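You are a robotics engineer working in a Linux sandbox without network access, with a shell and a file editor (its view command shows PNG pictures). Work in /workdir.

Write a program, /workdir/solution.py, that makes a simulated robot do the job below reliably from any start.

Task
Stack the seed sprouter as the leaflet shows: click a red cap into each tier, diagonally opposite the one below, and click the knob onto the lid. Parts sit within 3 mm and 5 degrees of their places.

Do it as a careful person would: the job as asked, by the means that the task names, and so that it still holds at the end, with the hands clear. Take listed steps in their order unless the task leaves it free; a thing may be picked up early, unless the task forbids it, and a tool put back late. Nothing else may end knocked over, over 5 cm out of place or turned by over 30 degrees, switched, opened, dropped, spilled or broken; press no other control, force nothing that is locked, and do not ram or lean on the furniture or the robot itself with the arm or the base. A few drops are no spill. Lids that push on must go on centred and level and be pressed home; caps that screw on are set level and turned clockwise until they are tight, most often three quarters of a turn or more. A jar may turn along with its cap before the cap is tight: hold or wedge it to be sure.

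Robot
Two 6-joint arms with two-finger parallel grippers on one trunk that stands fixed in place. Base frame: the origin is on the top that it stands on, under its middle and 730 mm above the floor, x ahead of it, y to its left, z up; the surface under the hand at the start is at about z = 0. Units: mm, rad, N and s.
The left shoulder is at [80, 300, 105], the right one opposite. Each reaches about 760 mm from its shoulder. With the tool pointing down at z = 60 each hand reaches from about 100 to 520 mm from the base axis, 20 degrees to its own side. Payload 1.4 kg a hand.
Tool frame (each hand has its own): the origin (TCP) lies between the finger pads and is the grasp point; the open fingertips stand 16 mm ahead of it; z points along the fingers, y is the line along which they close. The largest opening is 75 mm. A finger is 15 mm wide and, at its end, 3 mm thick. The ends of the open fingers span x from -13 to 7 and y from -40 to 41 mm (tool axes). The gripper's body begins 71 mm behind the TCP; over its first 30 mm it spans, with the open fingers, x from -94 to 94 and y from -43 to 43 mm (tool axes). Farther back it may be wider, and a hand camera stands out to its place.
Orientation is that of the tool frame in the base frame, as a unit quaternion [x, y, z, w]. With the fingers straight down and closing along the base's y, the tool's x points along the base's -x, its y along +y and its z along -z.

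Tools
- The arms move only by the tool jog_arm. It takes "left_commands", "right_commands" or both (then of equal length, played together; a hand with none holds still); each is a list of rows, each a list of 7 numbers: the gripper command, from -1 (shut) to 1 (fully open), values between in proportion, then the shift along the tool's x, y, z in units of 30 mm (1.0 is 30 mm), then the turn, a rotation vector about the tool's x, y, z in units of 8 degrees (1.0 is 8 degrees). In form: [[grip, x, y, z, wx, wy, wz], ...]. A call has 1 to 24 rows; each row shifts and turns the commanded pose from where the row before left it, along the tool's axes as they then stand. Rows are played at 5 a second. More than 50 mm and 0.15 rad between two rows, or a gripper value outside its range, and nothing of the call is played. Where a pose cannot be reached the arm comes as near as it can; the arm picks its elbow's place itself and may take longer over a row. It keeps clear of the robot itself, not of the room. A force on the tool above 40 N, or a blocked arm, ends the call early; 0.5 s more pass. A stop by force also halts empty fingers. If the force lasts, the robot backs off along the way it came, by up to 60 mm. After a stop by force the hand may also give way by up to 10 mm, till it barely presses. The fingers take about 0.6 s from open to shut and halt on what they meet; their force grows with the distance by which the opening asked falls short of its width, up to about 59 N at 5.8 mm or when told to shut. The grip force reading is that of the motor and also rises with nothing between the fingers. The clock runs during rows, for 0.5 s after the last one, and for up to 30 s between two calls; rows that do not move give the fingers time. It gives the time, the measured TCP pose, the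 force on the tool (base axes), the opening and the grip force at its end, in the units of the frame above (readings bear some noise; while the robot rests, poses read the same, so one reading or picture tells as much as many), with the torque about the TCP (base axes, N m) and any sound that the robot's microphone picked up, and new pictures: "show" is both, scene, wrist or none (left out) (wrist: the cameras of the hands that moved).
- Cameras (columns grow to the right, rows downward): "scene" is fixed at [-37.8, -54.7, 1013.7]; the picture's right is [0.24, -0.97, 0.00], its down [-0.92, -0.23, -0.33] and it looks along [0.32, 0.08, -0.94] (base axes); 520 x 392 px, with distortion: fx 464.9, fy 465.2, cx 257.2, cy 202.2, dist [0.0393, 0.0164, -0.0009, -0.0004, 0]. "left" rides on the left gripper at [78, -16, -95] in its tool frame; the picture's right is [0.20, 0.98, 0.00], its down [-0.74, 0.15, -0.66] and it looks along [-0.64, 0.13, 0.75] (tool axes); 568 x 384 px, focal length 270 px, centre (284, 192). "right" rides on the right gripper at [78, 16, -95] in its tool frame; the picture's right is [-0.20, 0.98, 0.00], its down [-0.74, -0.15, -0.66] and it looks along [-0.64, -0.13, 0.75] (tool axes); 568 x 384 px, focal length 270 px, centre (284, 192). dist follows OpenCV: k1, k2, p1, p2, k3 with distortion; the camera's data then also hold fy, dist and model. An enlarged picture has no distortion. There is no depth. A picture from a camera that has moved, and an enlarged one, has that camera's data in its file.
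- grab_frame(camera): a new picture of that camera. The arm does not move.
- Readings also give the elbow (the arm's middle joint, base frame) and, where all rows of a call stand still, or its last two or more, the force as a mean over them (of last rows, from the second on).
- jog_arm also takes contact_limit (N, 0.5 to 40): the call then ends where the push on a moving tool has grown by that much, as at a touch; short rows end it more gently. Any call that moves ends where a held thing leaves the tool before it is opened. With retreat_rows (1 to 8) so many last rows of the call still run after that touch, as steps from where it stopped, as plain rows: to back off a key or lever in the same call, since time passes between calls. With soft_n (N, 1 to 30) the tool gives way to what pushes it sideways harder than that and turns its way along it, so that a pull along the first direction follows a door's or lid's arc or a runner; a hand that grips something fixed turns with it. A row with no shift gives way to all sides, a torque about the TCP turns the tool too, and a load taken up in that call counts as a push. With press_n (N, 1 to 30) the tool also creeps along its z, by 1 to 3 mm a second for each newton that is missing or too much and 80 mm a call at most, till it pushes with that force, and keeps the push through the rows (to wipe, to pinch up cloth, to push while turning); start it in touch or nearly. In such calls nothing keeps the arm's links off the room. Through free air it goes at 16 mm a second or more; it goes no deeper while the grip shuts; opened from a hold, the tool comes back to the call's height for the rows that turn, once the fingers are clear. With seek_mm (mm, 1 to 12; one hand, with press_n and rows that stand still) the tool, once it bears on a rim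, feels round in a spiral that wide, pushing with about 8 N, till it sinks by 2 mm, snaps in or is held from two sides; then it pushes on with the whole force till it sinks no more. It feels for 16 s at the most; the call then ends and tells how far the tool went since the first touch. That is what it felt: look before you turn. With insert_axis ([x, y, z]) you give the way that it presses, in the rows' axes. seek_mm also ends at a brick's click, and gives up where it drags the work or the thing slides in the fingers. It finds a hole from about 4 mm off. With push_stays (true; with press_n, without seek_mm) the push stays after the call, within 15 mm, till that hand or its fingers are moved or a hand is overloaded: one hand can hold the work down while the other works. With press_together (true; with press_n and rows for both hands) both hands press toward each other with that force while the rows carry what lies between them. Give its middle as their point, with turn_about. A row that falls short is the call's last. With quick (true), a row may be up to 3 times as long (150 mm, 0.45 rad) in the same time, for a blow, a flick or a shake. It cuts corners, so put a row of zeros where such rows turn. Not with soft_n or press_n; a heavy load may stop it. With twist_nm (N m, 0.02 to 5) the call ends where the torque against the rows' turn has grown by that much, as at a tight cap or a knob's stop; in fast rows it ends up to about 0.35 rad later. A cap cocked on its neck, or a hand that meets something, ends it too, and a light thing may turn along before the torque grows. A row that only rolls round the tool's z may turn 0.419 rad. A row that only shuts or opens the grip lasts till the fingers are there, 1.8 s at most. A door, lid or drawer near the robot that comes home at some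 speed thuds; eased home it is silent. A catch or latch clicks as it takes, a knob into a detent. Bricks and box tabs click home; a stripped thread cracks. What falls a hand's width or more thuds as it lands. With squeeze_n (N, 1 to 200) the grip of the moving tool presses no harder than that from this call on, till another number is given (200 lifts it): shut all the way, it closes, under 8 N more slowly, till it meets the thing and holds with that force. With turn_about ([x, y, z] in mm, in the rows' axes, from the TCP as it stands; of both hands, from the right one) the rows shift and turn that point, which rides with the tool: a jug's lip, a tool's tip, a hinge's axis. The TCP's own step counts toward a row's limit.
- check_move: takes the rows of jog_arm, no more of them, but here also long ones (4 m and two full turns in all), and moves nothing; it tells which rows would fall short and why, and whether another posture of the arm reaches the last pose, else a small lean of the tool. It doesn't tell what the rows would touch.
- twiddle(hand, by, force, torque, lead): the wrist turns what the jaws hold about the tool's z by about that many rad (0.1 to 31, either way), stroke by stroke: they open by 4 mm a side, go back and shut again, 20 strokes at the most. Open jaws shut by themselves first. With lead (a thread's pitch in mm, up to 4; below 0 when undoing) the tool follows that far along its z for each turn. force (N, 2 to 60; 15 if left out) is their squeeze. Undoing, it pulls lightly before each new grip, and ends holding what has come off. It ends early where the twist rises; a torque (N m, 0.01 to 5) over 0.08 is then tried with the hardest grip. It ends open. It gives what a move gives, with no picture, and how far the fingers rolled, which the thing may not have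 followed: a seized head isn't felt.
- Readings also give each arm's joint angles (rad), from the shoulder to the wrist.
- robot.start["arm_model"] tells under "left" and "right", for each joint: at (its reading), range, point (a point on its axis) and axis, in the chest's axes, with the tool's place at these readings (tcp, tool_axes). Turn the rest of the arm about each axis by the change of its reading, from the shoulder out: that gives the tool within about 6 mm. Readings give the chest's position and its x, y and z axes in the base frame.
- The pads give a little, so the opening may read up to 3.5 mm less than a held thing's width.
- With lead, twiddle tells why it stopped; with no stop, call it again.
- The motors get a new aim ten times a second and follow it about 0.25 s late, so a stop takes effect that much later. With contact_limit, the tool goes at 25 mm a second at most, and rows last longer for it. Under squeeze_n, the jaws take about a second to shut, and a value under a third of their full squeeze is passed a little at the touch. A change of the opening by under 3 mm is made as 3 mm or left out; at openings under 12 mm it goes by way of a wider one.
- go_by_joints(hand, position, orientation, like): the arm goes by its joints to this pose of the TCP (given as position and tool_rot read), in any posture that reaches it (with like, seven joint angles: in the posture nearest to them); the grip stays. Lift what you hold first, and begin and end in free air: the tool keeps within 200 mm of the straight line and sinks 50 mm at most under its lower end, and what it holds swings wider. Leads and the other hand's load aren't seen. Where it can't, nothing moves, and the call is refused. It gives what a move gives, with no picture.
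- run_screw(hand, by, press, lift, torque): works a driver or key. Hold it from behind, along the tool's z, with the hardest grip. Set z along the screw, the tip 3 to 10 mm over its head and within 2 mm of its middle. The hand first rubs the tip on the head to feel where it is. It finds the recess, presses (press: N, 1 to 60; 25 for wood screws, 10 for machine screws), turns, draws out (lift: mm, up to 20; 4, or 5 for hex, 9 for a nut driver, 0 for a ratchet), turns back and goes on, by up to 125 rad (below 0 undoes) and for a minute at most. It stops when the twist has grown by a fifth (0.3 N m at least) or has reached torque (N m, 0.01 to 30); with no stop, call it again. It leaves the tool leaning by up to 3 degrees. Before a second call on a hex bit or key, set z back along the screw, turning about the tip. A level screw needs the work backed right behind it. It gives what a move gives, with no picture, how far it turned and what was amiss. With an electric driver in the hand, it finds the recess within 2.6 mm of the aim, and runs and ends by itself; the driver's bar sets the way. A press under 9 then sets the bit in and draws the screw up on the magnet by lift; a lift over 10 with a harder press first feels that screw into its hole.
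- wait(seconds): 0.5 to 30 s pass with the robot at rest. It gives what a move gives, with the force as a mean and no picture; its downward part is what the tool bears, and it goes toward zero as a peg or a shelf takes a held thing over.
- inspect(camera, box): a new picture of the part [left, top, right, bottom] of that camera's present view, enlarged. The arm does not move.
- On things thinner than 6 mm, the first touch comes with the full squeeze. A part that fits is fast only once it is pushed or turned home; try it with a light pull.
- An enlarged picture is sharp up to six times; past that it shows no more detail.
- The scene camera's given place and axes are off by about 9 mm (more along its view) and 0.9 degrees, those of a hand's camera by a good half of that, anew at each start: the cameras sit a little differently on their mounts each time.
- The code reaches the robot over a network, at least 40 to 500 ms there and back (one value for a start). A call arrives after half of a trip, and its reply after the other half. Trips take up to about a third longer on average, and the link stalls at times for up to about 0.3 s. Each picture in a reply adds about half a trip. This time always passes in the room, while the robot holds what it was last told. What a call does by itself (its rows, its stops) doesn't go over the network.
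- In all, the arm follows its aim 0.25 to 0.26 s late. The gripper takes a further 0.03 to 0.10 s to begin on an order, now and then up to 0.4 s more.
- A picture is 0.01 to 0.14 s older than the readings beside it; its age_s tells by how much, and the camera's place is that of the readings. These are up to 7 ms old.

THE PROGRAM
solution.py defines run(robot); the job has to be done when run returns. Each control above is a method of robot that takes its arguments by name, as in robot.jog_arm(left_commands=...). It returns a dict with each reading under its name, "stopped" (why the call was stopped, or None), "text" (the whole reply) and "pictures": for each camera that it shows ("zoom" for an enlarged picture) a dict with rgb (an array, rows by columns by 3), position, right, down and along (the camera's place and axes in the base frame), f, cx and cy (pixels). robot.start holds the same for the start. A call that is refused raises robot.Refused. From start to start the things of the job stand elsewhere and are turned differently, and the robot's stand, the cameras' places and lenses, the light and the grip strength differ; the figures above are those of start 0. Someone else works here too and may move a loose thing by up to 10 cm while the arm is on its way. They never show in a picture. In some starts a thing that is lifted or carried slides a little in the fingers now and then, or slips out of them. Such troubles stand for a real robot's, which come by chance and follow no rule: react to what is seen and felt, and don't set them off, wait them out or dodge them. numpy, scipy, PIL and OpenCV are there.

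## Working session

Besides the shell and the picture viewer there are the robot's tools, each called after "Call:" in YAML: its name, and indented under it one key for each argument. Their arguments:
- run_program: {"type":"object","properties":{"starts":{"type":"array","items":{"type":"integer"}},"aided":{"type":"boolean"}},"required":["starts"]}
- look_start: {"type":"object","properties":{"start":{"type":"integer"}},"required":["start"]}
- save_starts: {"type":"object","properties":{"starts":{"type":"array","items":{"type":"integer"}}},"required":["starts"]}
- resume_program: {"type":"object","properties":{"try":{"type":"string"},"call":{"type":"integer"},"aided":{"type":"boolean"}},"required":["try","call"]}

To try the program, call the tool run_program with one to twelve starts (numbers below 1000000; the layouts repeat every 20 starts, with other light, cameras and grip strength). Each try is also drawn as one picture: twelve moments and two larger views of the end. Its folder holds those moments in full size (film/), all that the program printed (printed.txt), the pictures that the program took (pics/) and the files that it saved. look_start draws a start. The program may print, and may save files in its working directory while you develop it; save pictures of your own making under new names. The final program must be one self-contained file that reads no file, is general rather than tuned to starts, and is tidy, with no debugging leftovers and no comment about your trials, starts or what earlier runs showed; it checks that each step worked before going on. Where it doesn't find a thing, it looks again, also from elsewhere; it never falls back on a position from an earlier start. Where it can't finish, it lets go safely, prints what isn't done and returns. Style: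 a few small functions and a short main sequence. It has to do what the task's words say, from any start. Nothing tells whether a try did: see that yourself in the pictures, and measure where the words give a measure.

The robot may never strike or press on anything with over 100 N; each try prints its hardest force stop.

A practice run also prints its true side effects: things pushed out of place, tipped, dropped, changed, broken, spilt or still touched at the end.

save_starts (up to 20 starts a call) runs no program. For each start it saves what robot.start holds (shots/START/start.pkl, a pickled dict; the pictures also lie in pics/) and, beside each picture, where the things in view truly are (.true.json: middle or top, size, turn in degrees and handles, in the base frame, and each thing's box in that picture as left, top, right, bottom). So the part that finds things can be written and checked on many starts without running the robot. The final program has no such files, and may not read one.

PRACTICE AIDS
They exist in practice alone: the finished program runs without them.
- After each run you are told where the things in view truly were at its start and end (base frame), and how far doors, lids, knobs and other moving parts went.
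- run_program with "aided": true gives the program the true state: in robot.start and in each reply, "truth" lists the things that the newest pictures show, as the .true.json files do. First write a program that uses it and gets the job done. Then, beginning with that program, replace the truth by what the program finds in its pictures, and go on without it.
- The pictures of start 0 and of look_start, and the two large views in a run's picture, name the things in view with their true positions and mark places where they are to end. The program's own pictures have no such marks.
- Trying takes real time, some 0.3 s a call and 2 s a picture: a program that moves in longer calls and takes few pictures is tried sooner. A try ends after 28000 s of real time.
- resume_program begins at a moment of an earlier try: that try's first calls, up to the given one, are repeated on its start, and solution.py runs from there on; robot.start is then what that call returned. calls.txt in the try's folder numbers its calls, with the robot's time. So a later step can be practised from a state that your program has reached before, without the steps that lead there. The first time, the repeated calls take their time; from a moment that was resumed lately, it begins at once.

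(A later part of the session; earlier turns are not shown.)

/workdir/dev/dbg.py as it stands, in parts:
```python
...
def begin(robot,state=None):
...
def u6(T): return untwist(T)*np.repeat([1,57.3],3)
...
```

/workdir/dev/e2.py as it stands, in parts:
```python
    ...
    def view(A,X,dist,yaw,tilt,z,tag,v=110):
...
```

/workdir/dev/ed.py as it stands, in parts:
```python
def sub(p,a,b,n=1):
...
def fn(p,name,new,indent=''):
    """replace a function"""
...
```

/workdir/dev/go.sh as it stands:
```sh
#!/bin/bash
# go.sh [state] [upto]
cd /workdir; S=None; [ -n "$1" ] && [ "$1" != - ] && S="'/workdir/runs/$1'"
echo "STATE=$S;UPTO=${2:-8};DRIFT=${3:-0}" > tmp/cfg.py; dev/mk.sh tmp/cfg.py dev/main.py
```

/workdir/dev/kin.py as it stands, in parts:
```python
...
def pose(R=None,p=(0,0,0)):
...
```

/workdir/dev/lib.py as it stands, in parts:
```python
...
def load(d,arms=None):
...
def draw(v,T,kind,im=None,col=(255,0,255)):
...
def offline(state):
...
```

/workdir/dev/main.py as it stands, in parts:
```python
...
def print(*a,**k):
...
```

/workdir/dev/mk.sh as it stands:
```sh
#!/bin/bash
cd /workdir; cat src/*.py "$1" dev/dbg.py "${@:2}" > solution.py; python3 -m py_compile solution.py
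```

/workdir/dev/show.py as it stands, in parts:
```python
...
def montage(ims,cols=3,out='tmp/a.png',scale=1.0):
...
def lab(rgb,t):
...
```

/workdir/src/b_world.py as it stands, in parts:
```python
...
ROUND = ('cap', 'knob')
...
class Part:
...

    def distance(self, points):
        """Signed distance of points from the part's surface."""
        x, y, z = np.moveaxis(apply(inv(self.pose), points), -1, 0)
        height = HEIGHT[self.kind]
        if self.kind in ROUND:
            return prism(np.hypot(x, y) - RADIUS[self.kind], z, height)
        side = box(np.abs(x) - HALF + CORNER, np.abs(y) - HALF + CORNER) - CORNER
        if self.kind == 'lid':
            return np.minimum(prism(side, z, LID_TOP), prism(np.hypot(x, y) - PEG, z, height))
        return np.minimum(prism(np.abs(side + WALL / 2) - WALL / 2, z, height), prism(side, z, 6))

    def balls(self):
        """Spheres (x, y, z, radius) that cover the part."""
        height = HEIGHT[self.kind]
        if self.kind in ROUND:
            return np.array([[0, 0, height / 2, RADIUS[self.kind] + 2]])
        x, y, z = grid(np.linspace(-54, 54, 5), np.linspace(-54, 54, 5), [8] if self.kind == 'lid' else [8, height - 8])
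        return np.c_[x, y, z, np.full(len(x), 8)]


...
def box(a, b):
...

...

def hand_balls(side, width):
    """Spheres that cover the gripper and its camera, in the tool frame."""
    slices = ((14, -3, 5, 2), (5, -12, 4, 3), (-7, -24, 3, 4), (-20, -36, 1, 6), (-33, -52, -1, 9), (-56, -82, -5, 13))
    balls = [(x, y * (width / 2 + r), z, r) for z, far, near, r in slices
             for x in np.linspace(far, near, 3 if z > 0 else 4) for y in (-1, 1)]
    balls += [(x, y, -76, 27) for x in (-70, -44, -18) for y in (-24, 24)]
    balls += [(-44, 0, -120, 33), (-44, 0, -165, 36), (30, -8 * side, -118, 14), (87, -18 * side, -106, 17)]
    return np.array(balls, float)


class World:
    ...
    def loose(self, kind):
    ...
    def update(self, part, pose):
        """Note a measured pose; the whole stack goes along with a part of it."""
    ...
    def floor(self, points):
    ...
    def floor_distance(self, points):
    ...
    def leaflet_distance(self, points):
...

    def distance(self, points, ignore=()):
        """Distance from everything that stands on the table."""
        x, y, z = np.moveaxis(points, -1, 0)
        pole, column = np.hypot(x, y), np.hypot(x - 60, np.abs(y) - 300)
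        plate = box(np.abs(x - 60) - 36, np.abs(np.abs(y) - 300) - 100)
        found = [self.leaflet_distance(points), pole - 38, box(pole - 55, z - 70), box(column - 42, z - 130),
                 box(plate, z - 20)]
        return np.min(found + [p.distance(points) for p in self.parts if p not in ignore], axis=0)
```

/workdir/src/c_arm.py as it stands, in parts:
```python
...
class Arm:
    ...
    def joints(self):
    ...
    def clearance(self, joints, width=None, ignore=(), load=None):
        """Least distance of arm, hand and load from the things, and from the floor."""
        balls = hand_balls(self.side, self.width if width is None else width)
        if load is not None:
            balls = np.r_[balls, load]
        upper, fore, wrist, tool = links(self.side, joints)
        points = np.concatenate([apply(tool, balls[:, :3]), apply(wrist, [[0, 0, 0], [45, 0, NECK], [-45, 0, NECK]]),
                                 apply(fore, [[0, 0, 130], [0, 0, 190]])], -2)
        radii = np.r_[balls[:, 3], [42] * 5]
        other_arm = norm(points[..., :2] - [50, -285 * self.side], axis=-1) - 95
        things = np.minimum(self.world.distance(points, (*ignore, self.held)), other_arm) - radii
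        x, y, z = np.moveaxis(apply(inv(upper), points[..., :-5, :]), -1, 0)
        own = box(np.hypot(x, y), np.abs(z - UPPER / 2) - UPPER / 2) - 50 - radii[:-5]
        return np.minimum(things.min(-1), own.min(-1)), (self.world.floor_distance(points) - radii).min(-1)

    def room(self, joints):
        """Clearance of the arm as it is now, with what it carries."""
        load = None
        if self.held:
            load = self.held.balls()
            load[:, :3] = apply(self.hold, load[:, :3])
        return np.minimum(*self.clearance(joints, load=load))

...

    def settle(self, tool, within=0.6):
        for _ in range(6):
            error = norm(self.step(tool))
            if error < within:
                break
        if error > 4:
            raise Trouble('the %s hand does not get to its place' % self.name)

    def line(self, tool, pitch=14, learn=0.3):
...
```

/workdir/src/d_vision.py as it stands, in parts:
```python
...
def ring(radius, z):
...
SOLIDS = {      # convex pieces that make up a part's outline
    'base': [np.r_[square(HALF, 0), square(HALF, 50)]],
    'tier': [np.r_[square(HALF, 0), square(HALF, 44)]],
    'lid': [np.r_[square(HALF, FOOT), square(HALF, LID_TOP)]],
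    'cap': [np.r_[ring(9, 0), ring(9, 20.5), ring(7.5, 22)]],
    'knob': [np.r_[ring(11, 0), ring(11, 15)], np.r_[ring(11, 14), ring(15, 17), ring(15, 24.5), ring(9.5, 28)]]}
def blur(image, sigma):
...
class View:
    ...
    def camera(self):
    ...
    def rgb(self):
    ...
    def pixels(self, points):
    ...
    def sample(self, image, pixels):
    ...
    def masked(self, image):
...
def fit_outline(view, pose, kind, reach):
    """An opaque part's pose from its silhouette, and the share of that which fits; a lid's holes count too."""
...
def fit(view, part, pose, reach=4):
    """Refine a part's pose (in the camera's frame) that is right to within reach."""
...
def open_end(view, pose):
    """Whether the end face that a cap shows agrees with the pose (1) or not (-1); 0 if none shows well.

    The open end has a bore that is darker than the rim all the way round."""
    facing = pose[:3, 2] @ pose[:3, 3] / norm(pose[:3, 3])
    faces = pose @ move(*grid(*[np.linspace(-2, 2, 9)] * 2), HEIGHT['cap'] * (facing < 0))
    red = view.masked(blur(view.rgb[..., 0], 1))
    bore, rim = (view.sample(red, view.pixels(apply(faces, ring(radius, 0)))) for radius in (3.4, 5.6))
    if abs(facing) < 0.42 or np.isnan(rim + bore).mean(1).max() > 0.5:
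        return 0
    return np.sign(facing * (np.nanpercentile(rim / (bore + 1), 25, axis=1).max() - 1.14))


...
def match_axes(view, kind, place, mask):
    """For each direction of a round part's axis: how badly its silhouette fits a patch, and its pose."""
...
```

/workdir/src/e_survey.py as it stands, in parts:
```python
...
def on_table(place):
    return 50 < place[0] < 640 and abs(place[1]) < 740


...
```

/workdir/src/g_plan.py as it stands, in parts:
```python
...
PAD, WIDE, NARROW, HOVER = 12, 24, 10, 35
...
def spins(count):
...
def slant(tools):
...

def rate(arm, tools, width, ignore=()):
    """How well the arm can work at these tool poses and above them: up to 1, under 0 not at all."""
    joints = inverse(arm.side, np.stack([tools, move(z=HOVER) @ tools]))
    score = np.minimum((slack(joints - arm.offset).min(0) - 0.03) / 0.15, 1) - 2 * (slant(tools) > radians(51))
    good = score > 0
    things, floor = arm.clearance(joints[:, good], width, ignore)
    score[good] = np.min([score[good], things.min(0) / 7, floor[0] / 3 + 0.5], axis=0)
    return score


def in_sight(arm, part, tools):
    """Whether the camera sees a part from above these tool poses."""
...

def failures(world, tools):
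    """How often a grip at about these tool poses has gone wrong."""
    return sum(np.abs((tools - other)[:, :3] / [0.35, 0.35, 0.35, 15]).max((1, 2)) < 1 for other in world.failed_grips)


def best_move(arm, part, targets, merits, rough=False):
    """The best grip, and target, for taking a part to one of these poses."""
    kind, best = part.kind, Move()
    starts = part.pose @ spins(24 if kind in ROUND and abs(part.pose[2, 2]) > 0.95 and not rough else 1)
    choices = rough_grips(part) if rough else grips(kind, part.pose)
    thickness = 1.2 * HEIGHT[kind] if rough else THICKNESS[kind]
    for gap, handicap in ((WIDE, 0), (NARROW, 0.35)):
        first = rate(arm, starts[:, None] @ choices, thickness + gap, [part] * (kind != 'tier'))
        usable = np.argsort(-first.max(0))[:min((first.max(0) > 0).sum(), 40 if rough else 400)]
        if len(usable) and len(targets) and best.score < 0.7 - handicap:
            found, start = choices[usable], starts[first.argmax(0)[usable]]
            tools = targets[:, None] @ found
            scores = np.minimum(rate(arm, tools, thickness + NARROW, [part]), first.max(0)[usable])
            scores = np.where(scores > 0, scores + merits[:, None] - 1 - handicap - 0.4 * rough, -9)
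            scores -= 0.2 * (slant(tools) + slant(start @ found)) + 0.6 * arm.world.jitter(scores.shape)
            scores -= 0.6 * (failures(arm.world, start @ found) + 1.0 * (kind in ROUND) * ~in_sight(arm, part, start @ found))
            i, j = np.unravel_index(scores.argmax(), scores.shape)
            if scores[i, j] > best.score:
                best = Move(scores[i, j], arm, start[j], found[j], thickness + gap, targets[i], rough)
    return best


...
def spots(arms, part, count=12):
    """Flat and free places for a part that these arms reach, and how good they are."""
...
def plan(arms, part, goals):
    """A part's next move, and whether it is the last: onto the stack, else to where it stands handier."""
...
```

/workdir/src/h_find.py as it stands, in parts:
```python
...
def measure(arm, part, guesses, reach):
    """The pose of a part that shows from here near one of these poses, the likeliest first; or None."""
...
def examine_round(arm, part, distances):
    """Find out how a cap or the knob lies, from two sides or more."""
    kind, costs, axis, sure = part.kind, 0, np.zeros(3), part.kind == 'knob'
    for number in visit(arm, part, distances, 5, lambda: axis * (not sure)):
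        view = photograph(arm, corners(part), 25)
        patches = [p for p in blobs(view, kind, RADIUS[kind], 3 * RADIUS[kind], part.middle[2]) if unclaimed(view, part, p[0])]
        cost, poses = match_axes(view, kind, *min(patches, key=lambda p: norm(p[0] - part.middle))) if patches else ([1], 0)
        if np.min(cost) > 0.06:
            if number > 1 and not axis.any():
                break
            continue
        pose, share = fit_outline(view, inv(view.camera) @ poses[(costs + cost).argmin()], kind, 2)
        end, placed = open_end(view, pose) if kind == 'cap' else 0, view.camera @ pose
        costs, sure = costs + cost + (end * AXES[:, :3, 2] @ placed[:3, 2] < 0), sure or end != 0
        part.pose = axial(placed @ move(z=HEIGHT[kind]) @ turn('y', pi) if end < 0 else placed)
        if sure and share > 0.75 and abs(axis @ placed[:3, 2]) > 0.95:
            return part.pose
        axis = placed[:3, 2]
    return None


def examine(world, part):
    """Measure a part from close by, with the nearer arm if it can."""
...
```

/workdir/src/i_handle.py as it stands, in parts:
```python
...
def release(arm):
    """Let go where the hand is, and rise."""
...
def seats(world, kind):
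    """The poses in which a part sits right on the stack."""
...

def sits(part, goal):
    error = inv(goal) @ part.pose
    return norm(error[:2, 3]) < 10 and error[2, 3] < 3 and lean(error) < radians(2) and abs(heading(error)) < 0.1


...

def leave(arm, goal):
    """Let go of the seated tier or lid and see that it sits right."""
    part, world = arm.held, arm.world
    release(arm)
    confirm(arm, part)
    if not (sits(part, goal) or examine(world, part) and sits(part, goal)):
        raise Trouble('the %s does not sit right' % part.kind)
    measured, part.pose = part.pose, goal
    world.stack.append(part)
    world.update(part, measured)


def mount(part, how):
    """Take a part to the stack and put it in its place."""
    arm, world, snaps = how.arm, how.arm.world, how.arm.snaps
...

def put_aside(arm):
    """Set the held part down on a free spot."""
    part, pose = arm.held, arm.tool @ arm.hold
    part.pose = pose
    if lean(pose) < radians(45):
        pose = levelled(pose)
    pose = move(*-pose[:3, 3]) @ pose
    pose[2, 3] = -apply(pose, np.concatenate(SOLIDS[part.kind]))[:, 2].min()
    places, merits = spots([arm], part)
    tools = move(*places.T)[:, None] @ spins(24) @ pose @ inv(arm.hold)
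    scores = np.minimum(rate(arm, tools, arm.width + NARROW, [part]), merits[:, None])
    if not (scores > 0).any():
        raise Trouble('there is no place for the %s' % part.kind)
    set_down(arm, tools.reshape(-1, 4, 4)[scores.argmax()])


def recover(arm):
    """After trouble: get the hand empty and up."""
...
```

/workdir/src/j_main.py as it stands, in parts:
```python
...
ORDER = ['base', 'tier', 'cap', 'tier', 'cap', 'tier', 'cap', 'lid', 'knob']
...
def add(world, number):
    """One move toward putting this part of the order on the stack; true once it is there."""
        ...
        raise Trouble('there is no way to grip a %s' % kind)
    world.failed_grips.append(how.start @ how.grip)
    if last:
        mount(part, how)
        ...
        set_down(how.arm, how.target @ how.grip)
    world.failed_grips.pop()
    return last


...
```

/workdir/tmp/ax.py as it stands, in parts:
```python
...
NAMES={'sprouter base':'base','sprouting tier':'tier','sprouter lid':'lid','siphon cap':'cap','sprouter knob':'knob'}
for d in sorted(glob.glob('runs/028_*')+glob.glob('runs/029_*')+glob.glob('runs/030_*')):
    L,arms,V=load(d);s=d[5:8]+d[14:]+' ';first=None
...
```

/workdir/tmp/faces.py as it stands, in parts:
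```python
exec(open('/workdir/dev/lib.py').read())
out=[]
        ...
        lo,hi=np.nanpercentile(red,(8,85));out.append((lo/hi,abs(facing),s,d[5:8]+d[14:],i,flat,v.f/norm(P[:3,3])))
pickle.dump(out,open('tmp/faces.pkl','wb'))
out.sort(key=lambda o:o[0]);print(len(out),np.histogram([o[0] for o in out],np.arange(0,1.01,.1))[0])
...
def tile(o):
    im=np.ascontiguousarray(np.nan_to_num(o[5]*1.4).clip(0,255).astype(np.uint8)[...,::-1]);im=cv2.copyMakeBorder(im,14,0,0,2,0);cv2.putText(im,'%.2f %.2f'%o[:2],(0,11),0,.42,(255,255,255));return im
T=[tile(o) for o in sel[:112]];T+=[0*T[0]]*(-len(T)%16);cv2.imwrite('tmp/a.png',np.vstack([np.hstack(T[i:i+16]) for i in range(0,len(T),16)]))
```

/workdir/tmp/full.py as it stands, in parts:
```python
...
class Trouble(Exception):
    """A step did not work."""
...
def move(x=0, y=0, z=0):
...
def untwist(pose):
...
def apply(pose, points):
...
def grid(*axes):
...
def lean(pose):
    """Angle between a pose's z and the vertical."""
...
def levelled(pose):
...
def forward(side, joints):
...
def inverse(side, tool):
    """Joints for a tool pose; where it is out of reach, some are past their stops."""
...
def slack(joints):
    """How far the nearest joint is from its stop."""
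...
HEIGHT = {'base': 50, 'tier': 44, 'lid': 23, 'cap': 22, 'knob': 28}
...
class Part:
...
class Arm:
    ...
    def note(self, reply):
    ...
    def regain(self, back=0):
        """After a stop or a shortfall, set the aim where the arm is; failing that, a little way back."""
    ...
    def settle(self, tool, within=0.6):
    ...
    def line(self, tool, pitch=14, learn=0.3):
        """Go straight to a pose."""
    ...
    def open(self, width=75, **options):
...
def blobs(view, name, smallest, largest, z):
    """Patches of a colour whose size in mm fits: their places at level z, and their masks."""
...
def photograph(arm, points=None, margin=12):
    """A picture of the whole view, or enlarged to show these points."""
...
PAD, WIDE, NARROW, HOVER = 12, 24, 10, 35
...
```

```bash
cd /workdir; sed -i "s/glob.glob('runs\/030_\*'))/glob.glob('runs\/030_*')+glob.glob('runs\/033_*'))/" tmp/faces.py; python3 tmp/faces.py; cat > tmp/f2.py <<'E'
exec(open('/workdir/dev/lib.py').read())
out=pickle.load(open('tmp/faces.pkl','rb'))
R=[]
for o in out:
    if o[1]<.42: continue
    flat=blur(np.nan_to_num(o[5][...,0],nan=0),max(1,4/o[6]))
    x,y=grid(*[np.linspace(-2,2,9)]*2);sh=np.c_[x,y,0*x][:,None]
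    i,u,w=(cv2.remap(flat,np.float32((ring(r,0)+sh)[...,0]*4+40),np.float32((ring(r,0)+sh)[...,1]*4+40),cv2.INTER_LINEAR) for r in (3.4,5.6,6.3))
    b=np.percentile(u/(i+1),25,axis=1).max()
    c=(u.min(1)/(i.min(1)+1)).max()
    R.append((b,c,o))
print(np.histogram([r[0] for r in R],np.arange(.9,1.5,.04))[0],np.histogram([r[1] for r in R],np.arange(.9,1.5,.04))[0])
def tile(r):
    o=r[2];im=np.ascontiguousarray(np.nan_to_num(o[5]*1.4).clip(0,255).astype(np.uint8)[...,::-1]);im=cv2.copyMakeBorder(im,14,0,0,2,0);cv2.putText(im,'%.2f %.2f'%r[:2],(0,11),0,.42,(255,255,255));return im
rows=[]
for j in (0,1):
    R.sort(key=lambda r:r[j]);k=np.searchsorted([r[j] for r in R],1.14);rows.append(R[k-8:k+8])
z=0*tile(R[0]);cv2.imwrite('tmp/a.png',np.vstack([np.hstack([tile(r) for r in row]+[z]*(16-len(row))) for row in rows]))
E
python3 tmp/f2.py
```

```text
606 [  0   0   5  13  24  63  37  19  16 429]
84
[  2  25 428   1   0   0   0   0   1   4   6   4   9   8] [  5  67 381   1   0   0   1   0   2   0   0   2   1   2]
```

View /workdir/tmp/a.png

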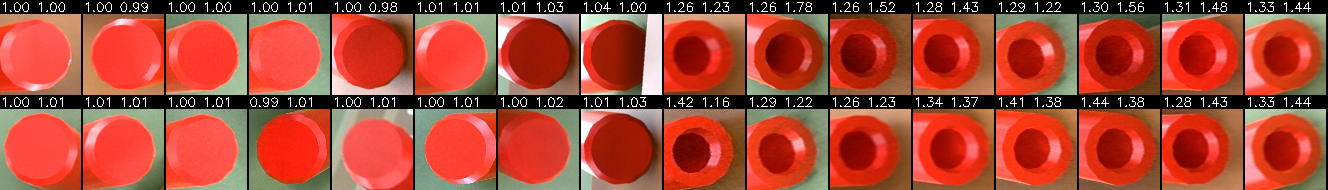

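```bash
cd /workdir; cat > tmp/t86.py <<'E'
exec(open('/workdir/dev/lib.py').read())
L,arms,V=load('runs/033_start86')
v=V[81];G=v.e['guesses'][0];pose,s=fit(v,Part('cap',G),G,4)
facing = pose[:3, 2] @ pose[:3, 3] / norm(pose[:3, 3]);print(facing,s,open_end(v,pose),pose[:3,3],v.f)
faces = pose @ move(*grid(*[np.linspace(-2, 2, 9)] * 2), HEIGHT['cap'] * (facing < 0))
red = v.masked(blur(v.rgb[..., 0], 1))
bore, rim = (v.sample(red, v.pixels(apply(faces, ring(radius, 0)))) for radius in (3.4, 5.6))
print(np.nanpercentile(rim / (bore + 1), 25, axis=1).max(),(rim.min(1)/(bore.min(1)+1)).max())
print(bore[40].round(),rim[40].round())
E
python3 tmp/t86.py; grep -c . tmp/old.txt tmp/new.txt; grep -v start87 tmp/new.txt | cut -c1-200 | head -20
```

```text
-0.9500899756931261 0.9416666666666667 -1.0 [  0.78 -38.79 149.15] 918.5
1.4756547 2.3860857
[93. 92. 91. 91. 91. 92. 92. 91. 89. 88. 86. 83. 77. 74. 70. 62. 46. 44. 43. 44. 45. 44. 44. 44. 45. 44. 45. 46. 57. 71. 75. 78. 82. 87. 91. 94. 96. 97. 95. 92. 91. 91. 90. 90. 92. 93. 91. 92.] [121. 124. 123. 124. 123. 128. 136. 137. 128. 133. 121. 115. 110. 112. 100.  93.  53.  45.  42.  43.  42.  41.  41.  41.  41.  42.  45.  46.  85.  99.  98. 101. 106. 102. 109. 120. 130. 133. 125.
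 123. 120. 122. 121. 122. 121. 120. 120. 122.]
tmp/old.txt:35
tmp/new.txt:34
033_start80 98 confirm tier best [-0.   -0.   -0.   -0.    0.46] | off:
033_start82 73 confirm tier best [-0.   0.   0.   0.   0.5] | off:
033_start83 83 confirm tier best [ 5.79 -3.28 -4.89  1.32  0.  ] | off: 1:0.00(9,-0,-1,3) 2:0.00(-1,-1,-3,2) 3:0.00(12,-0,-2,3) 4:0.00(10,-9,-1,3) 5:0.00(9,-8,-0,2)
033_start83 87 confirm tier best [13.46  8.57 -5.44  4.53  0.  ] | off: 1:0.00(-11,-1,-0,-0) 2:0.00(-11,-22,-3,-9) 3:0.00(-6,-0,1,-1) 4:0.00(-4,1,3,-0) 5:0.00(-8,-1,1,1)
033_start84 85 confirm tier best [ 0.   -0.   -0.    0.    0.48] | off:
033_start85 86 confirm tier best [-0.   -0.   -0.    0.    0.43] | off:
033_start86 95 check_hold tier best [ 0.03  1.16 -1.61 -0.5   0.87] | off: 0:0.00(15,-15,-7,-1) 1:0.25(-10,3,3,2)
033_start89 65 look tier best [-19.03 -11.53  -3.41 170.2    0.  ] | off: 1:0.00(12,-2,-1,-179) 2:0.00(8,-1,-0,-179) 3:0.00(8,-1,-0,-179) 4:0.00(19,-3,-1,-179) 5:0.00(12,-2,-1,-179)
033_start89 66 look tier best [-3.44  6.45  3.43 -6.2   0.97] | off:
033_start89 71 check_hold tier best [-0.44  0.15 -6.27 -0.45  0.94] | off: 0:0.00(0,14,26,4) 1:0.69(0,16,0,179) 2:0.00(-8,19,34,4)
033_start89 85 check_hold tier best [ 0.27 -0.07 -3.12 -0.15  0.97] | off: 1:0.00(-1,1,3,0)
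033_start89 95 confirm tier best [-0.    0.    0.    0.    0.53] | off:
033_start89 98 check_hold tier best [ 0.43 -0.15  4.65 -0.79  0.93] | off:
22 of 1254 0.09 s each
```

```bash
cd /workdir; cat > tmp/t86.py <<'E'
exec(open('/workdir/dev/lib.py').read())
L,arms,V=load('runs/033_start86');ims=[]
for i in (57,58,59):
    v=V[i];m=np.array([344.1,246.6,19.3]);pt=blobs(v,'cap',9,27,m[2])
    cost,poses=match_axes(v,'cap',*min(pt,key=lambda p:norm(p[0]-m)))
    pose,s=fit_outline(v,inv(v.camera)@poses[cost.argmin()],'cap',2);facing = pose[:3, 2] @ pose[:3, 3] / norm(pose[:3, 3])
    print(i,cost.min(),s,facing,open_end(v,pose),(v.camera@pose)[:3,2]);ims.append(draw(v,pose,'cap'))
montage(ims,3,scale=.8)
L,arms,V=load('runs/033_start83')
for i in (83,87):
    v=V[i];G=v.e['guesses'][0];P,s=fit(v,Part('tier',G),G,8);print(untwist(inv(G)@P),s)
E
python3 tmp/t86.py
```

```text
57 0.013154867769673874 1.0 0.41099516675446846 0 [ 1.    0.03 -0.01]
58 0.05405445120758902 0.5 0.11537980912655578 0 [0.88 0.02 0.47]
59 0.021653649546038933 0.9833333333333333 0.20879147311142504 0 [1.   0.06 0.01]
[ 0.69  0.22 -1.6  -0.   -0.   -0.  ] 0.6888888888888889
[ 0.61  0.09 -1.28 -0.   -0.   -0.  ] 0.7555555555555555
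```

View /workdir/tmp/a.png

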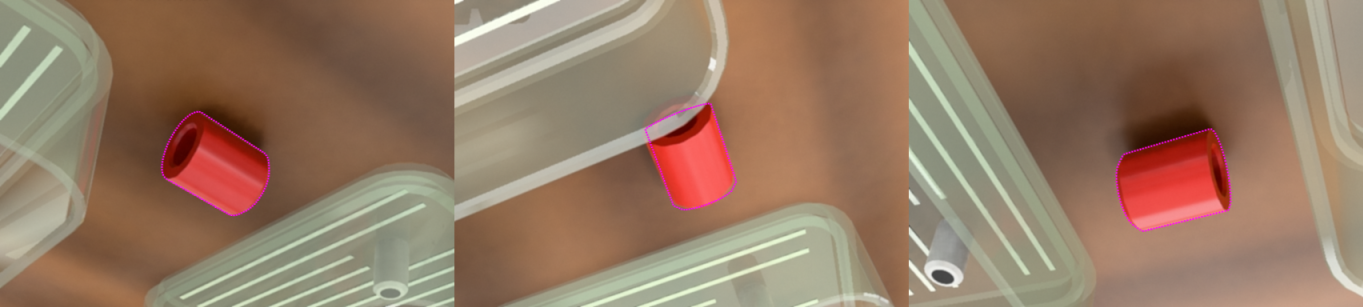

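```bash
cd /workdir; sed -i 's/if o\[1\]<.42: continue/if o[1]>.42: continue/; s/rows.append(R\[k-8:k+8\])/rows.append(R[max(k-8,0):k+8])/' tmp/f2.py; python3 tmp/f2.py; cp tmp/a.png tmp/b.png; cat > tmp/t80.py <<'E'
exec(open('/workdir/dev/lib.py').read())
L,arms,V=load('runs/033_start80');ims=[]
for i in (91,92,93):
    v=V[i];print(v.arm.name,v.read,slack(v.read),forward(v.arm.side,v.read+v.arm.offset)[:3,3],[ (t['name'][-4:],t['centre'],t['tilt']) for t in v.e['truth'] if norm(np.array(t['centre'][:2])-[280,130])<150]);ims.append(lab(v.raw,str(i)))
montage(ims,3,scale=.8)
for s in ('s3','s4'):
    world,arms=offline('runs/033_start80/%s.pkl'%s);print(arms[1].sag*1e3,arms[1].offset)
E
python3 tmp/t80.py; sed -n '419,440p' runs/033_start80/calls.txt | tr '\n' ' '
```

```text
[ 2  6 12  2  1  2  1  2  0  4  2  2  6  1] [ 1  8 10  1  3  0  1  1  2  2  3  1  4  3]
right [ 1.21  0.8   0.88  1.35  1.58 -1.79] 0.1862086970280754 [277.93 125.45  74.15] [(' cap', [289.0, 134.0, 21.0], 0), ('oard', [331.0, 212.0, 5.0], 0)]
right [1.12 0.9  0.7  1.33 1.74 0.97] 0.20894707335824658 [268.81 129.77  68.54] [(' cap', [289.0, 134.0, 21.0], 0), ('oard', [331.0, 212.0, 5.0], 0)]
left [ 0.8   0.02  1.99  1.09  1.58 -1.68] 0.3748411872917248 [279.18 129.73  74.81] [(' cap', [289.0, 134.0, 21.0], 0), ('oard', [331.0, 212.0, 5.0], 0)]
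[ 0.21 -6.69 -0.61 -0.59  7.62  0.63] [-0.03  0.01  0.01  0.08 -0.02 -0.04]
[-0.83 -5.44 -1.96  1.77 -0.67  0.73] [-0.03  0.01  0.01  0.08 -0.02 -0.04]
419 856.9 s inspect 420 858.0 s go_by_joints 421 859.0 s go_by_joints 422 859.9 s go_by_joints 423 860.9 s go_by_joints 424 861.9 s go_by_joints 425 862.8 s go_by_joints 426 863.8 s go_by_joints 427 864.8 s go_by_joints 428 865.7 s go_by_joints 429 866.7 s go_by_joints 430 867.6 s go_by_joints 431 868.6 s go_by_joints 432 869.6 s go_by_joints 433 870.6 s go_by_joints 434 874.6 s jog_arm 435 880.1 s jog_arm 436 881.5 s jog_arm 437 881.7 s inspect 438 882.9 s go_by_joints 439 883.9 s go_by_joints 440 884.9 s go_by_joints 
```

View /workdir/tmp/a.png

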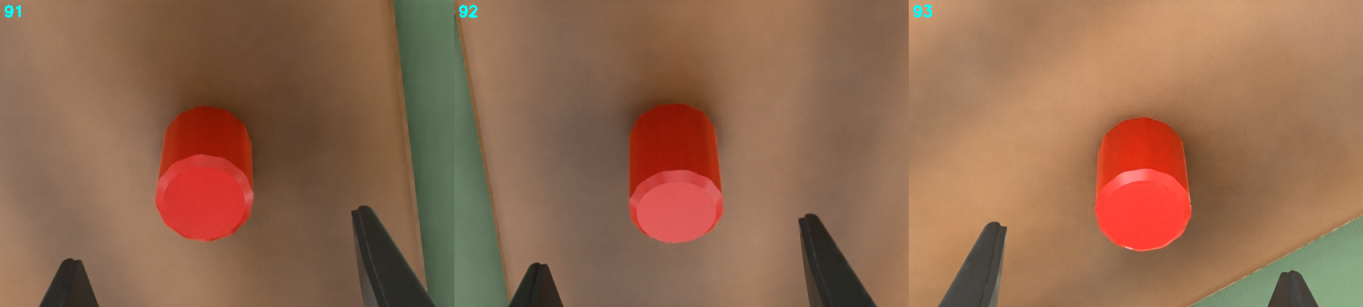

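View /workdir/tmp/b.png

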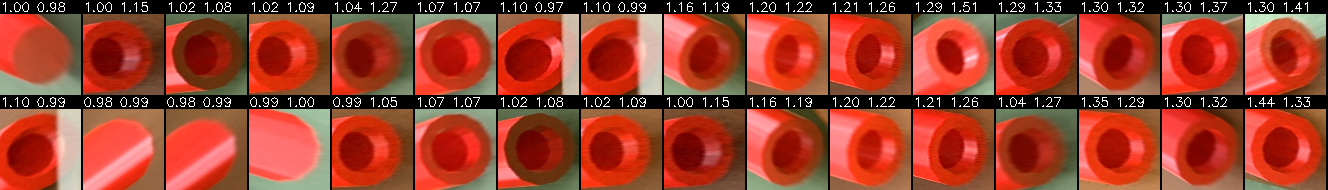

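```bash
cd /workdir; grep state runs/033_start80/out.txt; cat > dev/e15.py <<'E'
def run(robot):
    robot,world,arms=begin(robot,'/workdir/runs/033_start80/s3.pkl');a=arms[1]
    np.set_printoptions(precision=1,suppress=True,linewidth=200)
    a.grip=42/37.5-1
    E=pickle.load(open('/workdir/runs/033_start80/log.pkl','rb'))[91];a.read=E['read'].copy();a.aim=a.read+a.sag
    a.regain();tool=move(-2.4,5.6,-HOVER)@a.tool
    st=a.step
    def step(t,*x):
        r=st(t,*x);print(r,'joint err',(a.joints-inverse(a.side,t))*1e3,'aim-read',(a.aim-a.read)*1e3,'F',np.array(a.reply['right_ft_force']),np.array(a.reply['right_moment'])*10,'elbow',a.reply['right_elbow']);return r
    a.step=step;a.line(tool)
    try: a.settle(tool)
    except Trouble as e: print(e)
    photograph(a);robot.grab_frame(camera='scene')
E
echo "STATE=None;UPTO=8;DRIFT=0" > tmp/cfg.py; dev/mk.sh tmp/cfg.py dev/e15.py
```

```text
state sv.pkl at call 138
state s0.pkl at call 179
state s1.pkl at call 210
state s2.pkl at call 304
state s3.pkl at call 345
state s4.pkl at call 540
state s5.pkl at call 622
state s6.pkl at call 747
state s7.pkl at call 779
state s8.pkl at call 844
state end.pkl at call 848
```

Call:
resume_program:
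  try: "033_start80"
  call: 418
  aided: true

```text
start 80: the program ran to its end; ended at 867 s after 12 calls; force stops 0; side effects: none; picture: runs/036_start80/film.png
truly, at the start (base frame, mm): sprouter base middle [265.0, -140.0, 25.0], turned 95.0 degrees; sprouting tier middle [252.0, 168.0, 32.0], turned -93.0 degrees; sprouting tier middle [419.0, 230.0, 32.0], turned -108.0 degrees; sprouting tier middle [269.0, -365.0, 32.0], turned -89.0 degrees; sprouter lid middle [417.0, -275.0, 19.0], turned 93.0 degrees; siphon cap middle [193.0, 283.0, 19.0], turned -31.0 degrees; siphon cap middle [308.0, 329.0, 19.0], turned 138.0 degrees; siphon cap middle [153.0, -434.0, 9.0], turned 52.0 degrees; sprouter knob middle [437.0, -391.0, 24.0], turned -68.0 degrees; sprouter tray board middle [331.0, 212.0, 5.0], turned -93.0 degrees; sprouter lid board middle [347.0, -412.0, 5.0], turned -89.0 degrees; leaflet middle [610.0, -100.0, 133.0], turned -90.0 degrees
truly, at the end (base frame, mm): sprouter base middle [265.0, -139.0, 25.0], turned 95.0 degrees; sprouting tier middle [263.0, -138.0, 102.0], turned -175.0 degrees; sprouting tier middle [419.0, 230.0, 32.0], turned -108.0 degrees; sprouting tier middle [264.0, -139.0, 65.0], turned 5.0 degrees; sprouter lid middle [419.0, -261.0, 18.0], turned 91.0 degrees; siphon cap middle [192.0, 281.0, 19.0], turned -119.0 degrees; siphon cap middle [289.0, 134.0, 21.0], turned -15.0 degrees; sprouter knob middle [438.0, -391.0, 24.0], turned -68.0 degrees; sprouter tray board middle [331.0, 212.0, 5.0], turned -93.0 degrees; leaflet middle [610.0, -100.0, 133.0], turned -90.0 degrees
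[-0.1 -0.  -1.1] joint err [ 1.3  3.9 -2.1  1.6  3.5  1.2] aim-read [ 2.7 -4.5 10.5 -8.1  4.3  6.2] F [1.6 1.5 1.3] [-0.4  0.   0.1] elbow [133.9, -104.0, 288.9]
[-0.2 -1.4 -2.7] joint err [ 0.  -2.2 14.6 -8.5  1.9  2. ] aim-read [ 3.1 -1.5 -5.6  1.4 -2.2  4.3] F [0.4 1.6 0.8] [-0.1  0.1 -0.2] elbow [133.1, -103.1, 289.2]
[ 0.5 -0.2  1.5] joint err [ 0.3 -5.9  5.5 -4.4  3.8  2. ] aim-read [ 3.4  5.7  0.5 -0.2 -3.7  2.1] F [1.4 1.2 0.6] [0.  0.5 0.1] elbow [133.0, -103.0, 288.1]
[0.8 0.1 4.8] joint err [-2.1 -8.6 -3.6  4.7 -1.7 -4. ] aim-read [  1.1  10.2 -10.    4.   -0.4  -3. ] F [-0.9 -1.6 -0.7] [0.1 0.1 0.2] elbow [133.0, -103.0, 288.1]
[0.9 0.1 4.6] joint err [ 0.8 -7.3 -3.7  3.3  7.2  4.3] aim-read [ 3.2 12.3  9.4 -8.4  4.   3.3] F [-0.3  1.6  0.3] [-0.5  0.1 -0.1] elbow [133.0, -103.0, 288.1]
[ 1.2 -1.7 -1.2] joint err [-3.7 -6.1 15.7 -9.6  0.4 -5.7] aim-read [ 1.8 14.  -8.6  3.3 -4.8 -2.3] F [-1.  -2.6 -0.7] [-0.2  0.1  0.2] elbow [133.9, -103.1, 287.9]
[-0.6  0.3  1.9] joint err [ 2.8  0.7 -8.2  7.2  3.4  6.6] aim-read [ 2.8  9.6 -6.5  2.2 -2.8  1.6] F [0.4 0.3 0.2] [-0.3 -0.1  0.1] elbow [133.0, -102.0, 286.9]
[ 0.2 -0.1  1.5] joint err [-2.7 -2.7 -2.3  3.  -6.2 -2.4] aim-read [-0.6  2.5  8.8 -8.4  0.5 -6.1] F [0.4 0.1 0.3] [-0.4  0.2 -0.4] elbow [133.9, -102.0, 286.8]
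[-0.5 -1.4 -2.6] joint err [ 2.6  1.5  8.5 -3.2  7.4  4.3] aim-read [ 2.8  9.3 -1.9 -3.2  3.2  1.7] F [-0.3  0.1  0.4] [0.2 0.3 0.4] elbow [133.1, -100.8, 285.9]
```

```bash
cd /workdir; cat > tmp/e.py <<'E'
s=open('/workdir/dev/e15.py').read()
a=s.index("print(r,'joint err'");b=s.index(";return r")
s=s[:a]+"q=np.delete(a.reply['right_joint angles'],2);print(r,'aim-read',(a.aim-a.read)*1e3,'aim-q',(a.aim-q)*1e3,'fwd(q)-pose',u6(inv(forward(a.side,a.read))@forward(a.side,q)).round(2).tolist())"+s[b:]
s=s.replace("    photograph(a);robot.grab_frame(camera='scene')\n","    print({k:v for k,v in a.reply.items() if k.startswith('right')})\n    for i in range(3): a.note(robot.wait(seconds=.5));print(a.reply['right_joint angles'],a.reply['right_position'],a.reply['right_tool_rot'])\n")
open('/workdir/dev/e15.py','w').write(s)
E
python3 tmp/e.py; dev/mk.sh tmp/cfg.py dev/e15.py
```

```text
(no output)
```

Call:
resume_program:
  try: "033_start80"
  call: 418

```text
start 80: the program ran to its end; ended at 870 s after 13 calls; force stops 0; side effects: none; picture: runs/037_start80/film.png
truly, at the start (base frame, mm): sprouter base middle [265.0, -140.0, 25.0], turned 95.0 degrees; sprouting tier middle [252.0, 168.0, 32.0], turned -93.0 degrees; sprouting tier middle [419.0, 230.0, 32.0], turned -108.0 degrees; sprouting tier middle [269.0, -365.0, 32.0], turned -89.0 degrees; sprouter lid middle [417.0, -275.0, 19.0], turned 93.0 degrees; siphon cap middle [193.0, 283.0, 19.0], turned -31.0 degrees; siphon cap middle [308.0, 329.0, 19.0], turned 138.0 degrees; siphon cap middle [153.0, -434.0, 9.0], turned 52.0 degrees; sprouter knob middle [437.0, -391.0, 24.0], turned -68.0 degrees; sprouter tray board middle [331.0, 212.0, 5.0], turned -93.0 degrees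; sprouter lid board middle [347.0, -412.0, 5.0], turned -89.0 degrees; leaflet middle [610.0, -100.0, 133.0], turned -90.0 degrees
truly, at the end (base frame, mm): sprouter base middle [265.0, -139.0, 25.0], turned 95.0 degrees; sprouting tier middle [263.0, -138.0, 102.0], turned -175.0 degrees; sprouting tier middle [419.0, 230.0, 32.0], turned -108.0 degrees; sprouting tier middle [264.0, -139.0, 65.0], turned 5.0 degrees; sprouter lid middle [419.0, -261.0, 18.0], turned 91.0 degrees; siphon cap middle [192.0, 281.0, 19.0], turned -119.0 degrees; siphon cap middle [289.0, 134.0, 21.0], turned -15.0 degrees; sprouter knob middle [438.0, -391.0, 24.0], turned -68.0 degrees; sprouter tray board middle [331.0, 212.0, 5.0], turned -93.0 degrees; leaflet middle [610.0, -100.0, 133.0], turned -90.0 degrees
[-0.6 -2.4 -4.9] aim-read [ 4.1 -2.3 -7.1 -1.3  5.8  3.4] aim-q [ 3.6 -3.3 -5.6 -1.   4.5  0.7] fwd(q)-pose [0.07, -0.22, 0.03, 0.02, 0.08, 0.13]
[0.6 1.  3.8] aim-read [  4.2   1.   17.2 -12.1   0.1  -4.2] aim-q [  3.7   1.7  16.5 -11.7  -0.3  -4.1] fwd(q)-pose [-0.17, -0.04, -0.16, 0.01, 0.02, -0.03]
[0.1 0.7 5.9] aim-read [  2.7   8.   16.8 -14.9   0.7   5.2] aim-q [  2.8   8.1  17.1 -14.2   2.2   4.8] fwd(q)-pose [-0.15, -0.24, -0.02, 0.07, -0.07, 0.03]
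[ 0.4 -0.5  2. ] aim-read [-3.1 12.6  0.2 -2.2 -3.9 -7.1] aim-q [-2.4 10.4  5.6 -5.6 -1.9 -6.9] fwd(q)-pose [0.14, -0.36, -0.25, 0.01, -0.11, 0.03]
[0.  0.3 2.7] aim-read [-1.3  8.5 -4.3 -1.  -4.4 -6.2] aim-q [-1.6  9.4 -7.4  0.3 -3.3 -6. ] fwd(q)-pose [-0.41, 0.29, 0.38, -0.03, -0.07, -0.03]
[1.2 0.3 2.3] aim-read [ -0.7   8.9  13.9 -10.4  -1.9   1.7] aim-q [-0.2  9.3 13.3 -9.2 -1.8 -0.1] fwd(q)-pose [0.27, -0.0, -0.04, 0.05, 0.01, 0.13]
[-0.1 -1.1 -1.8] aim-read [ 1.7 10.7 -2.1  0.4 -0.6 -7.4] aim-q [ 2.6  8.8 -1.1 -0.9  1.2 -8.2] fwd(q)-pose [0.08, 0.33, 0.71, -0.1, -0.12, 0.09]
[ 1.5 -0.2  0.8] aim-read [-1.1  9.  -7.4  4.2 -6.3  0.5] aim-q [-1.4 10.1 -9.   5.5 -7.3  0.9] fwd(q)-pose [0.01, -0.03, -0.12, 0.03, 0.07, -0.04]
[0. 1. 1.] aim-read [ 3.2  2.9 10.  -3.8 -1.6  3.9] aim-q [ 3.2  2.9 10.1 -5.6 -1.   2.5] fwd(q)-pose [-0.17, 0.44, 0.03, -0.09, -0.05, 0.08]
{'right_position': [275.6, 154.6, 52.3], 'right_tool_rot': [0.996, -0.068, 0.026, -0.054], 'right_ft_force': [0.4, 1.0, 1.0], 'right_moment': [-0.02, 0.03, 0.06], 'right_width': 41.6, 'right_gripper_force': 0.1, 'right_joint angles': [1.22, 0.81, 0.0, 0.993, 1.222, 1.59, -1.785], 'right_elbow': [133.0, -102.1, 287.1]}
[1.22, 0.812, 0.0, 0.993, 1.222, 1.59, -1.785] [275.5, 154.6, 52.2] [0.996, -0.068, 0.025, -0.053]
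[1.22, 0.812, 0.0, 0.993, 1.222, 1.59, -1.785] [275.4, 154.6, 52.1] [0.996, -0.068, 0.025, -0.053]
[1.22, 0.812, 0.0, 0.993, 1.222, 1.59, -1.785] [275.3, 154.5, 52.1] [0.996, -0.068, 0.025, -0.053]
```

```bash
cd /workdir; cat > tmp/e.py <<'E'
exec(open('dev/ed.py').read())
fn('src/c_arm.py','settle','''
    def settle(self, tool, within=0.6):
        """Correct the pose step by step; the longer it takes, the more error is put up with."""
        for i in range(14):
            if norm(self.step(tool)) < max(within, 0.3 * (i - 2)):
                return
        raise Trouble('the %s hand does not get to its place' % self.name)
''','    ')
sub('src/d_vision.py','abs(facing) < 0.42','abs(facing) < 0.45')
sub('src/h_find.py',"open_end(view, pose) if kind == 'cap' else 0, view.camera @ pose","open_end(view, pose) if kind == 'cap' and share > 0.75 else 0, view.camera @ pose")
sub('src/e_survey.py',"return 50 < place[0] < 640 and abs(place[1]) < 740","return -40 < place[0] < 660 and abs(place[1]) < 760")
fn('src/b_world.py','distance','''
    def distance(self, points, ignore=()):
        """Distance from everything that stands on the table."""
        pole = norm(points[..., :2], axis=-1)
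        found = [self.leaflet_distance(points), pole - 38, box(pole - 55, points[..., 2] - 70), shoulder_distance(points)]
        return np.min(found + [p.distance(points) for p in self.parts if p not in ignore], axis=0)
''','    ')
sub('src/b_world.py','''def hand_balls(''','''def shoulder_distance(points):
    """Distance from the arms' columns and the plates that they stand on."""
    x, y, z = np.moveaxis(np.abs(points) * [0, 1, 0] + points * [1, 0, 1] - [60, 300, 0], -1, 0)
    return np.minimum(box(np.hypot(x, y) - 42, z - 130), box(box(np.abs(x) - 36, np.abs(y) - 100), z - 20))


def hand_balls('''.replace("x, y, z = np.moveaxis(np.abs(points) * [0, 1, 0] + points * [1, 0, 1] - [60, 300, 0], -1, 0)","x, y, z = points[..., 0] - 60, np.abs(points[..., 1]) - 300, points[..., 2]"))
sub('src/c_arm.py','''"""Least distance of arm, hand and load from the things, and from the floor."""''','''"""Least distances of arm, hand and load: from the things, from the floor and from the shoulders."""''')
sub('src/c_arm.py','''        return np.minimum(things.min(-1), own.min(-1)), (self.world.floor_distance(points) - radii).min(-1)
''','''        floor, shoulders = self.world.floor_distance(points) - radii, shoulder_distance(points) - radii
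        return np.minimum(things.min(-1), own.min(-1)), floor.min(-1), shoulders.min(-1)
''')
sub('src/c_arm.py','return np.minimum(*self.clearance(joints, load=load))','return np.min(self.clearance(joints, load=load), axis=0)')
sub('src/g_plan.py','''    things, floor = arm.clearance(joints[:, good], width, ignore)
    score[good] = np.min([score[good], things.min(0) / 7, floor[0] / 3 + 0.5], axis=0)
''','''    things, floor, shoulders = arm.clearance(joints[:, good], width, ignore)
    score[good] = np.min([score[good], things.min(0) / 7, floor[0] / 3 + 0.5, (shoulders.min(0) / 45) ** 2], axis=0)
''')
fn('src/g_plan.py','failures','''
def failures(world, tools):
    """How often work at about these tool poses has gone wrong."""
    return sum(np.abs((tools - other)[..., :3, :] / [0.35, 0.35, 0.35, 15]).max((-1, -2)) < 1 for other in world.failed_grips)
''')
sub('src/g_plan.py','''            scores -= 0.6 * (failures(arm.world, start @ found) + 1.0 * (kind in ROUND) * ~in_sight(arm, part, start @ found))
''','''            scores -= 0.6 * (failures(arm.world, start @ found) + failures(arm.world, tools) / 2)
            scores -= 0.6 * (kind in ROUND) * ~in_sight(arm, part, start @ found)
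''')
sub('src/j_main.py','''    world.failed_grips.append(how.start @ how.grip)
''','''    earlier, world.failed_grips = world.failed_grips, world.failed_grips + [how.start @ how.grip, how.target @ how.grip]
''')
sub('src/j_main.py','''    world.failed_grips.pop()
''','''    world.failed_grips = earlier
''')
fn('src/i_handle.py','leave','''
def leave(arm, goal):
    """Let go of the seated tier or lid and see that it sits right, if need be from a second place."""
    part, world = arm.held, arm.world
    release(arm)
    pose = measure(arm, part, [part.pose], 8)
    if pose is not None and sits(pose, goal):
        world.update(part, pose)
    elif not (examine(world, part) and sits(part.pose, goal)):
        raise Trouble('the %s does not sit right' % part.kind)
    measured, part.pose = part.pose, goal
    world.stack.append(part)
    world.update(part, measured)
''')
sub('src/i_handle.py','''def sits(part, goal):
    error = inv(goal) @ part.pose''','''def sits(pose, goal):
    error = inv(goal) @ pose''')
fn('src/i_handle.py','put_aside','''
def put_aside(arm):
    """Set the held part down on a free spot: level if the hand can, else as it hangs."""
    part, world = arm.held, arm.world
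    part.pose = arm.tool @ arm.hold
    places, merits = spots([arm], part)
    for pose in [levelled(part.pose)] * bool(lean(part.pose) < radians(45)) + [part.pose]:
        pose = move(*-pose[:3, 3]) @ pose
        pose[2, 3] = -apply(pose, np.concatenate(SOLIDS[part.kind]))[:, 2].min()
        tools = move(*places.T)[:, None] @ spins(24) @ pose @ inv(arm.hold)
        scores = np.minimum(rate(arm, tools, arm.width + NARROW, [part], radians(65)), merits[:, None])
        if (scores > 0).any():
            tool = tools.reshape(-1, 4, 4)[np.where(scores > 0, scores - failures(world, tools), -99).argmax()]
            world.failed_grips.append(tool)
            return set_down(arm, tool)
    raise Trouble('there is no place for the %s' % part.kind)
''')
sub('src/g_plan.py','''def rate(arm, tools, width, ignore=()):''','''def rate(arm, tools, width, ignore=(), flattest=radians(51)):''')
sub('src/g_plan.py','''- 2 * (slant(tools) > radians(51))''','''- 2 * (slant(tools) > flattest)''')
E
python3 tmp/e.py; cat > tmp/t81.py <<'E'
exec(open('/workdir/dev/lib.py').read())
world,arms=offline('runs/033_start81/end.pkl');a=arms[0]
def set_down(arm,tool): print('set down',tool[:3,3],np.degrees(slant(tool)),np.degrees(lean(tool@arm.hold)))
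put_aside(a);put_aside(a)
for r,s in (('81','s1'),('83','s1'),('85','s5'),('80','s1'),('87','s0')):
    world,arms=offline('runs/033_start%s/%s.pkl'%(r,s));kind=ORDER[len(world.stack)]
    for p in world.loose(kind):
        m,last=plan(arms,p,seats(world,kind));print(r,p.middle,'%.2f'%m.score,m.arm and (m.arm.name,last,m.rough,m.target[:3,3],round(np.degrees(lean(m.target))),[float(m.arm.clearance(inverse(m.arm.side,T@m.grip),m.width)[2].round()) for T in (m.start,m.target)]))
E
python3 tmp/t81.py
```

```text
Traceback (most recent call last):
  File "/workdir/tmp/t81.py", line 4, in <module>
    put_aside(a);put_aside(a)
    ~~~~~~~~~^^^
  File "/workdir/tmp/full.py", line 1577, in put_aside
    places, merits = spots([arm], part)
                     ~~~~~^^^^^^^^^^^^^
  File "/workdir/tmp/full.py", line 1201, in spots
    (world.distance(places + [0, 0, 11], [part]) - size - 3) / (15 if size > 20 else 50)]
     ~~~~~~~~~~~~~~^^^^^^^^^^^^^^^^^^^^^^^^^^^^^
  File "/workdir/tmp/full.py", line 249, in distance
    return np.min(found + [p.distance(points) for p in self.parts if p not in ignore], axis=0)
                           ~~~~~~~~~~^^^^^^^^
  File "/workdir/tmp/full.py", line 146, in distance
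    found = [self.leaflet_distance(points), pole - 38, box(pole - 55, points[..., 2] - 70), shoulder_distance(points)]
             ^^^^^^^^^^^^^^^^^^^^^
AttributeError: 'Part' object has no attribute 'leaflet_distance'
```

```bash
cd /workdir; cat > tmp/e.py <<'E'
import re
old=open('tmp/src_bak4/b_world.py').read();s=open('src/b_world.py').read()
part=old[old.index('    def distance(self, points):'):old.index('    def balls(self)')]
a,b=s.index('    def distance(self, points, ignore=()):'),s.index('    def balls(self)')
new=s[a:b].rstrip('\n')+'\n'
s=s[:a]+part+s[b:]
s=s[:s.index('    def distance(self, points, ignore=()):')]+new
open('src/b_world.py','w').write(s)
E
python3 tmp/e.py; diff tmp/src_bak4/b_world.py src/b_world.py; python3 tmp/t81.py
```

```text
16a17
>         self.begun = False      # it has been picked up, so it is seen to before its likes
55a57,62
> def shoulder_distance(points):
>     """Distance from the arms' columns and the plates that they stand on."""
>     x, y, z = points[..., 0] - 60, np.abs(points[..., 1]) - 300, points[..., 2]
>     return np.minimum(box(np.hypot(x, y) - 42, z - 130), box(box(np.abs(x) - 36, np.abs(y) - 100), z - 20))
> 
> 
122,126c129,130
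<         x, y, z = np.moveaxis(points, -1, 0)
<         pole, column = np.hypot(x, y), np.hypot(x - 60, np.abs(y) - 300)
<         plate = box(np.abs(x - 60) - 36, np.abs(np.abs(y) - 300) - 100)
<         found = [self.leaflet_distance(points), pole - 38, box(pole - 55, z - 70), box(column - 42, z - 130),
<                  box(plate, z - 20)]
---
>         pole = norm(points[..., :2], axis=-1)
>         found = [self.leaflet_distance(points), pole - 38, box(pole - 55, points[..., 2] - 70), shoulder_distance(points)]
128d131
< 
set down [135.46  54.5   22.69] 47.67804785505742 12.211724805949286
set down [136.78  10.52  22.69] 47.67804785505742 12.211724805949286
81 [221.42 321.46  19.35] 0.87 ('left', False, False, array([305.  , 365.  ,   8.98]), 90, [54.0, 109.0])
81 [421.08 364.09   7.52] 0.14 ('left', np.False_, False, array([440.  ,   5.  ,   2.92]), 19, [178.0, 257.0])
81 [ 274.35 -518.53   22.44] 0.71 ('right', np.False_, False, array([ 275.  , -490.  ,   10.78]), 5, [145.0, 69.0])
83 [155.4  193.93  10.39] 0.04 ('left', np.False_, False, array([230.  , 110.  ,  12.92]), 19, [33.0, 46.0])
83 [366.54 -27.81   8.36] 0.52 ('right', False, True, array([365.  , -55.  ,   8.98]), 90, [256.0, 240.0])
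83 [ 188.06 -563.78    9.61] 0.25 ('right', np.False_, False, array([ 410.  , -430.  ,   10.78]), 5, [57.0, 233.0])
85 [ 147.63 -350.01   10.35] -0.44 ('right', np.False_, False, array([ 260.  , -460.  ,    0.78]), 5, [2.0, 30.0])
80 [181.4  275.58  19.91] 0.54 ('left', False, True, array([290.  , 410.  ,   8.98]), 90, [46.0, 144.0])
80 [296.54 322.05  18.41] 0.97 ('left', False, False, array([305.  , 365.  ,   8.98]), 90, [117.0, 158.0])
80 [ 126.24 -437.27    9.4 ] -0.16 ('right', np.False_, False, array([ 215.  , -505.  ,   10.78]), 5, [23.0, 72.0])
87 [  95.25 -584.55   32.34] 0.98 ('right', True, False, array([ 245.5 , -160.2 ,   42.72]), 0, [107.0, 80.0])
87 [195.82  49.85  31.9 ] 1.00 ('right', True, False, array([ 245.5 , -160.2 ,   42.72]), 0, [94.0, 110.0])
87 [346.11 101.55  31.04] 0.93 ('right', True, False, array([ 245.5 , -160.2 ,   42.72]), 0, [214.0, 99.0])
```

```bash
cd /workdir; dev/go.sh; python3 -m pyflakes solution.py 2>/dev/null | head
```

```text
(no output)
```

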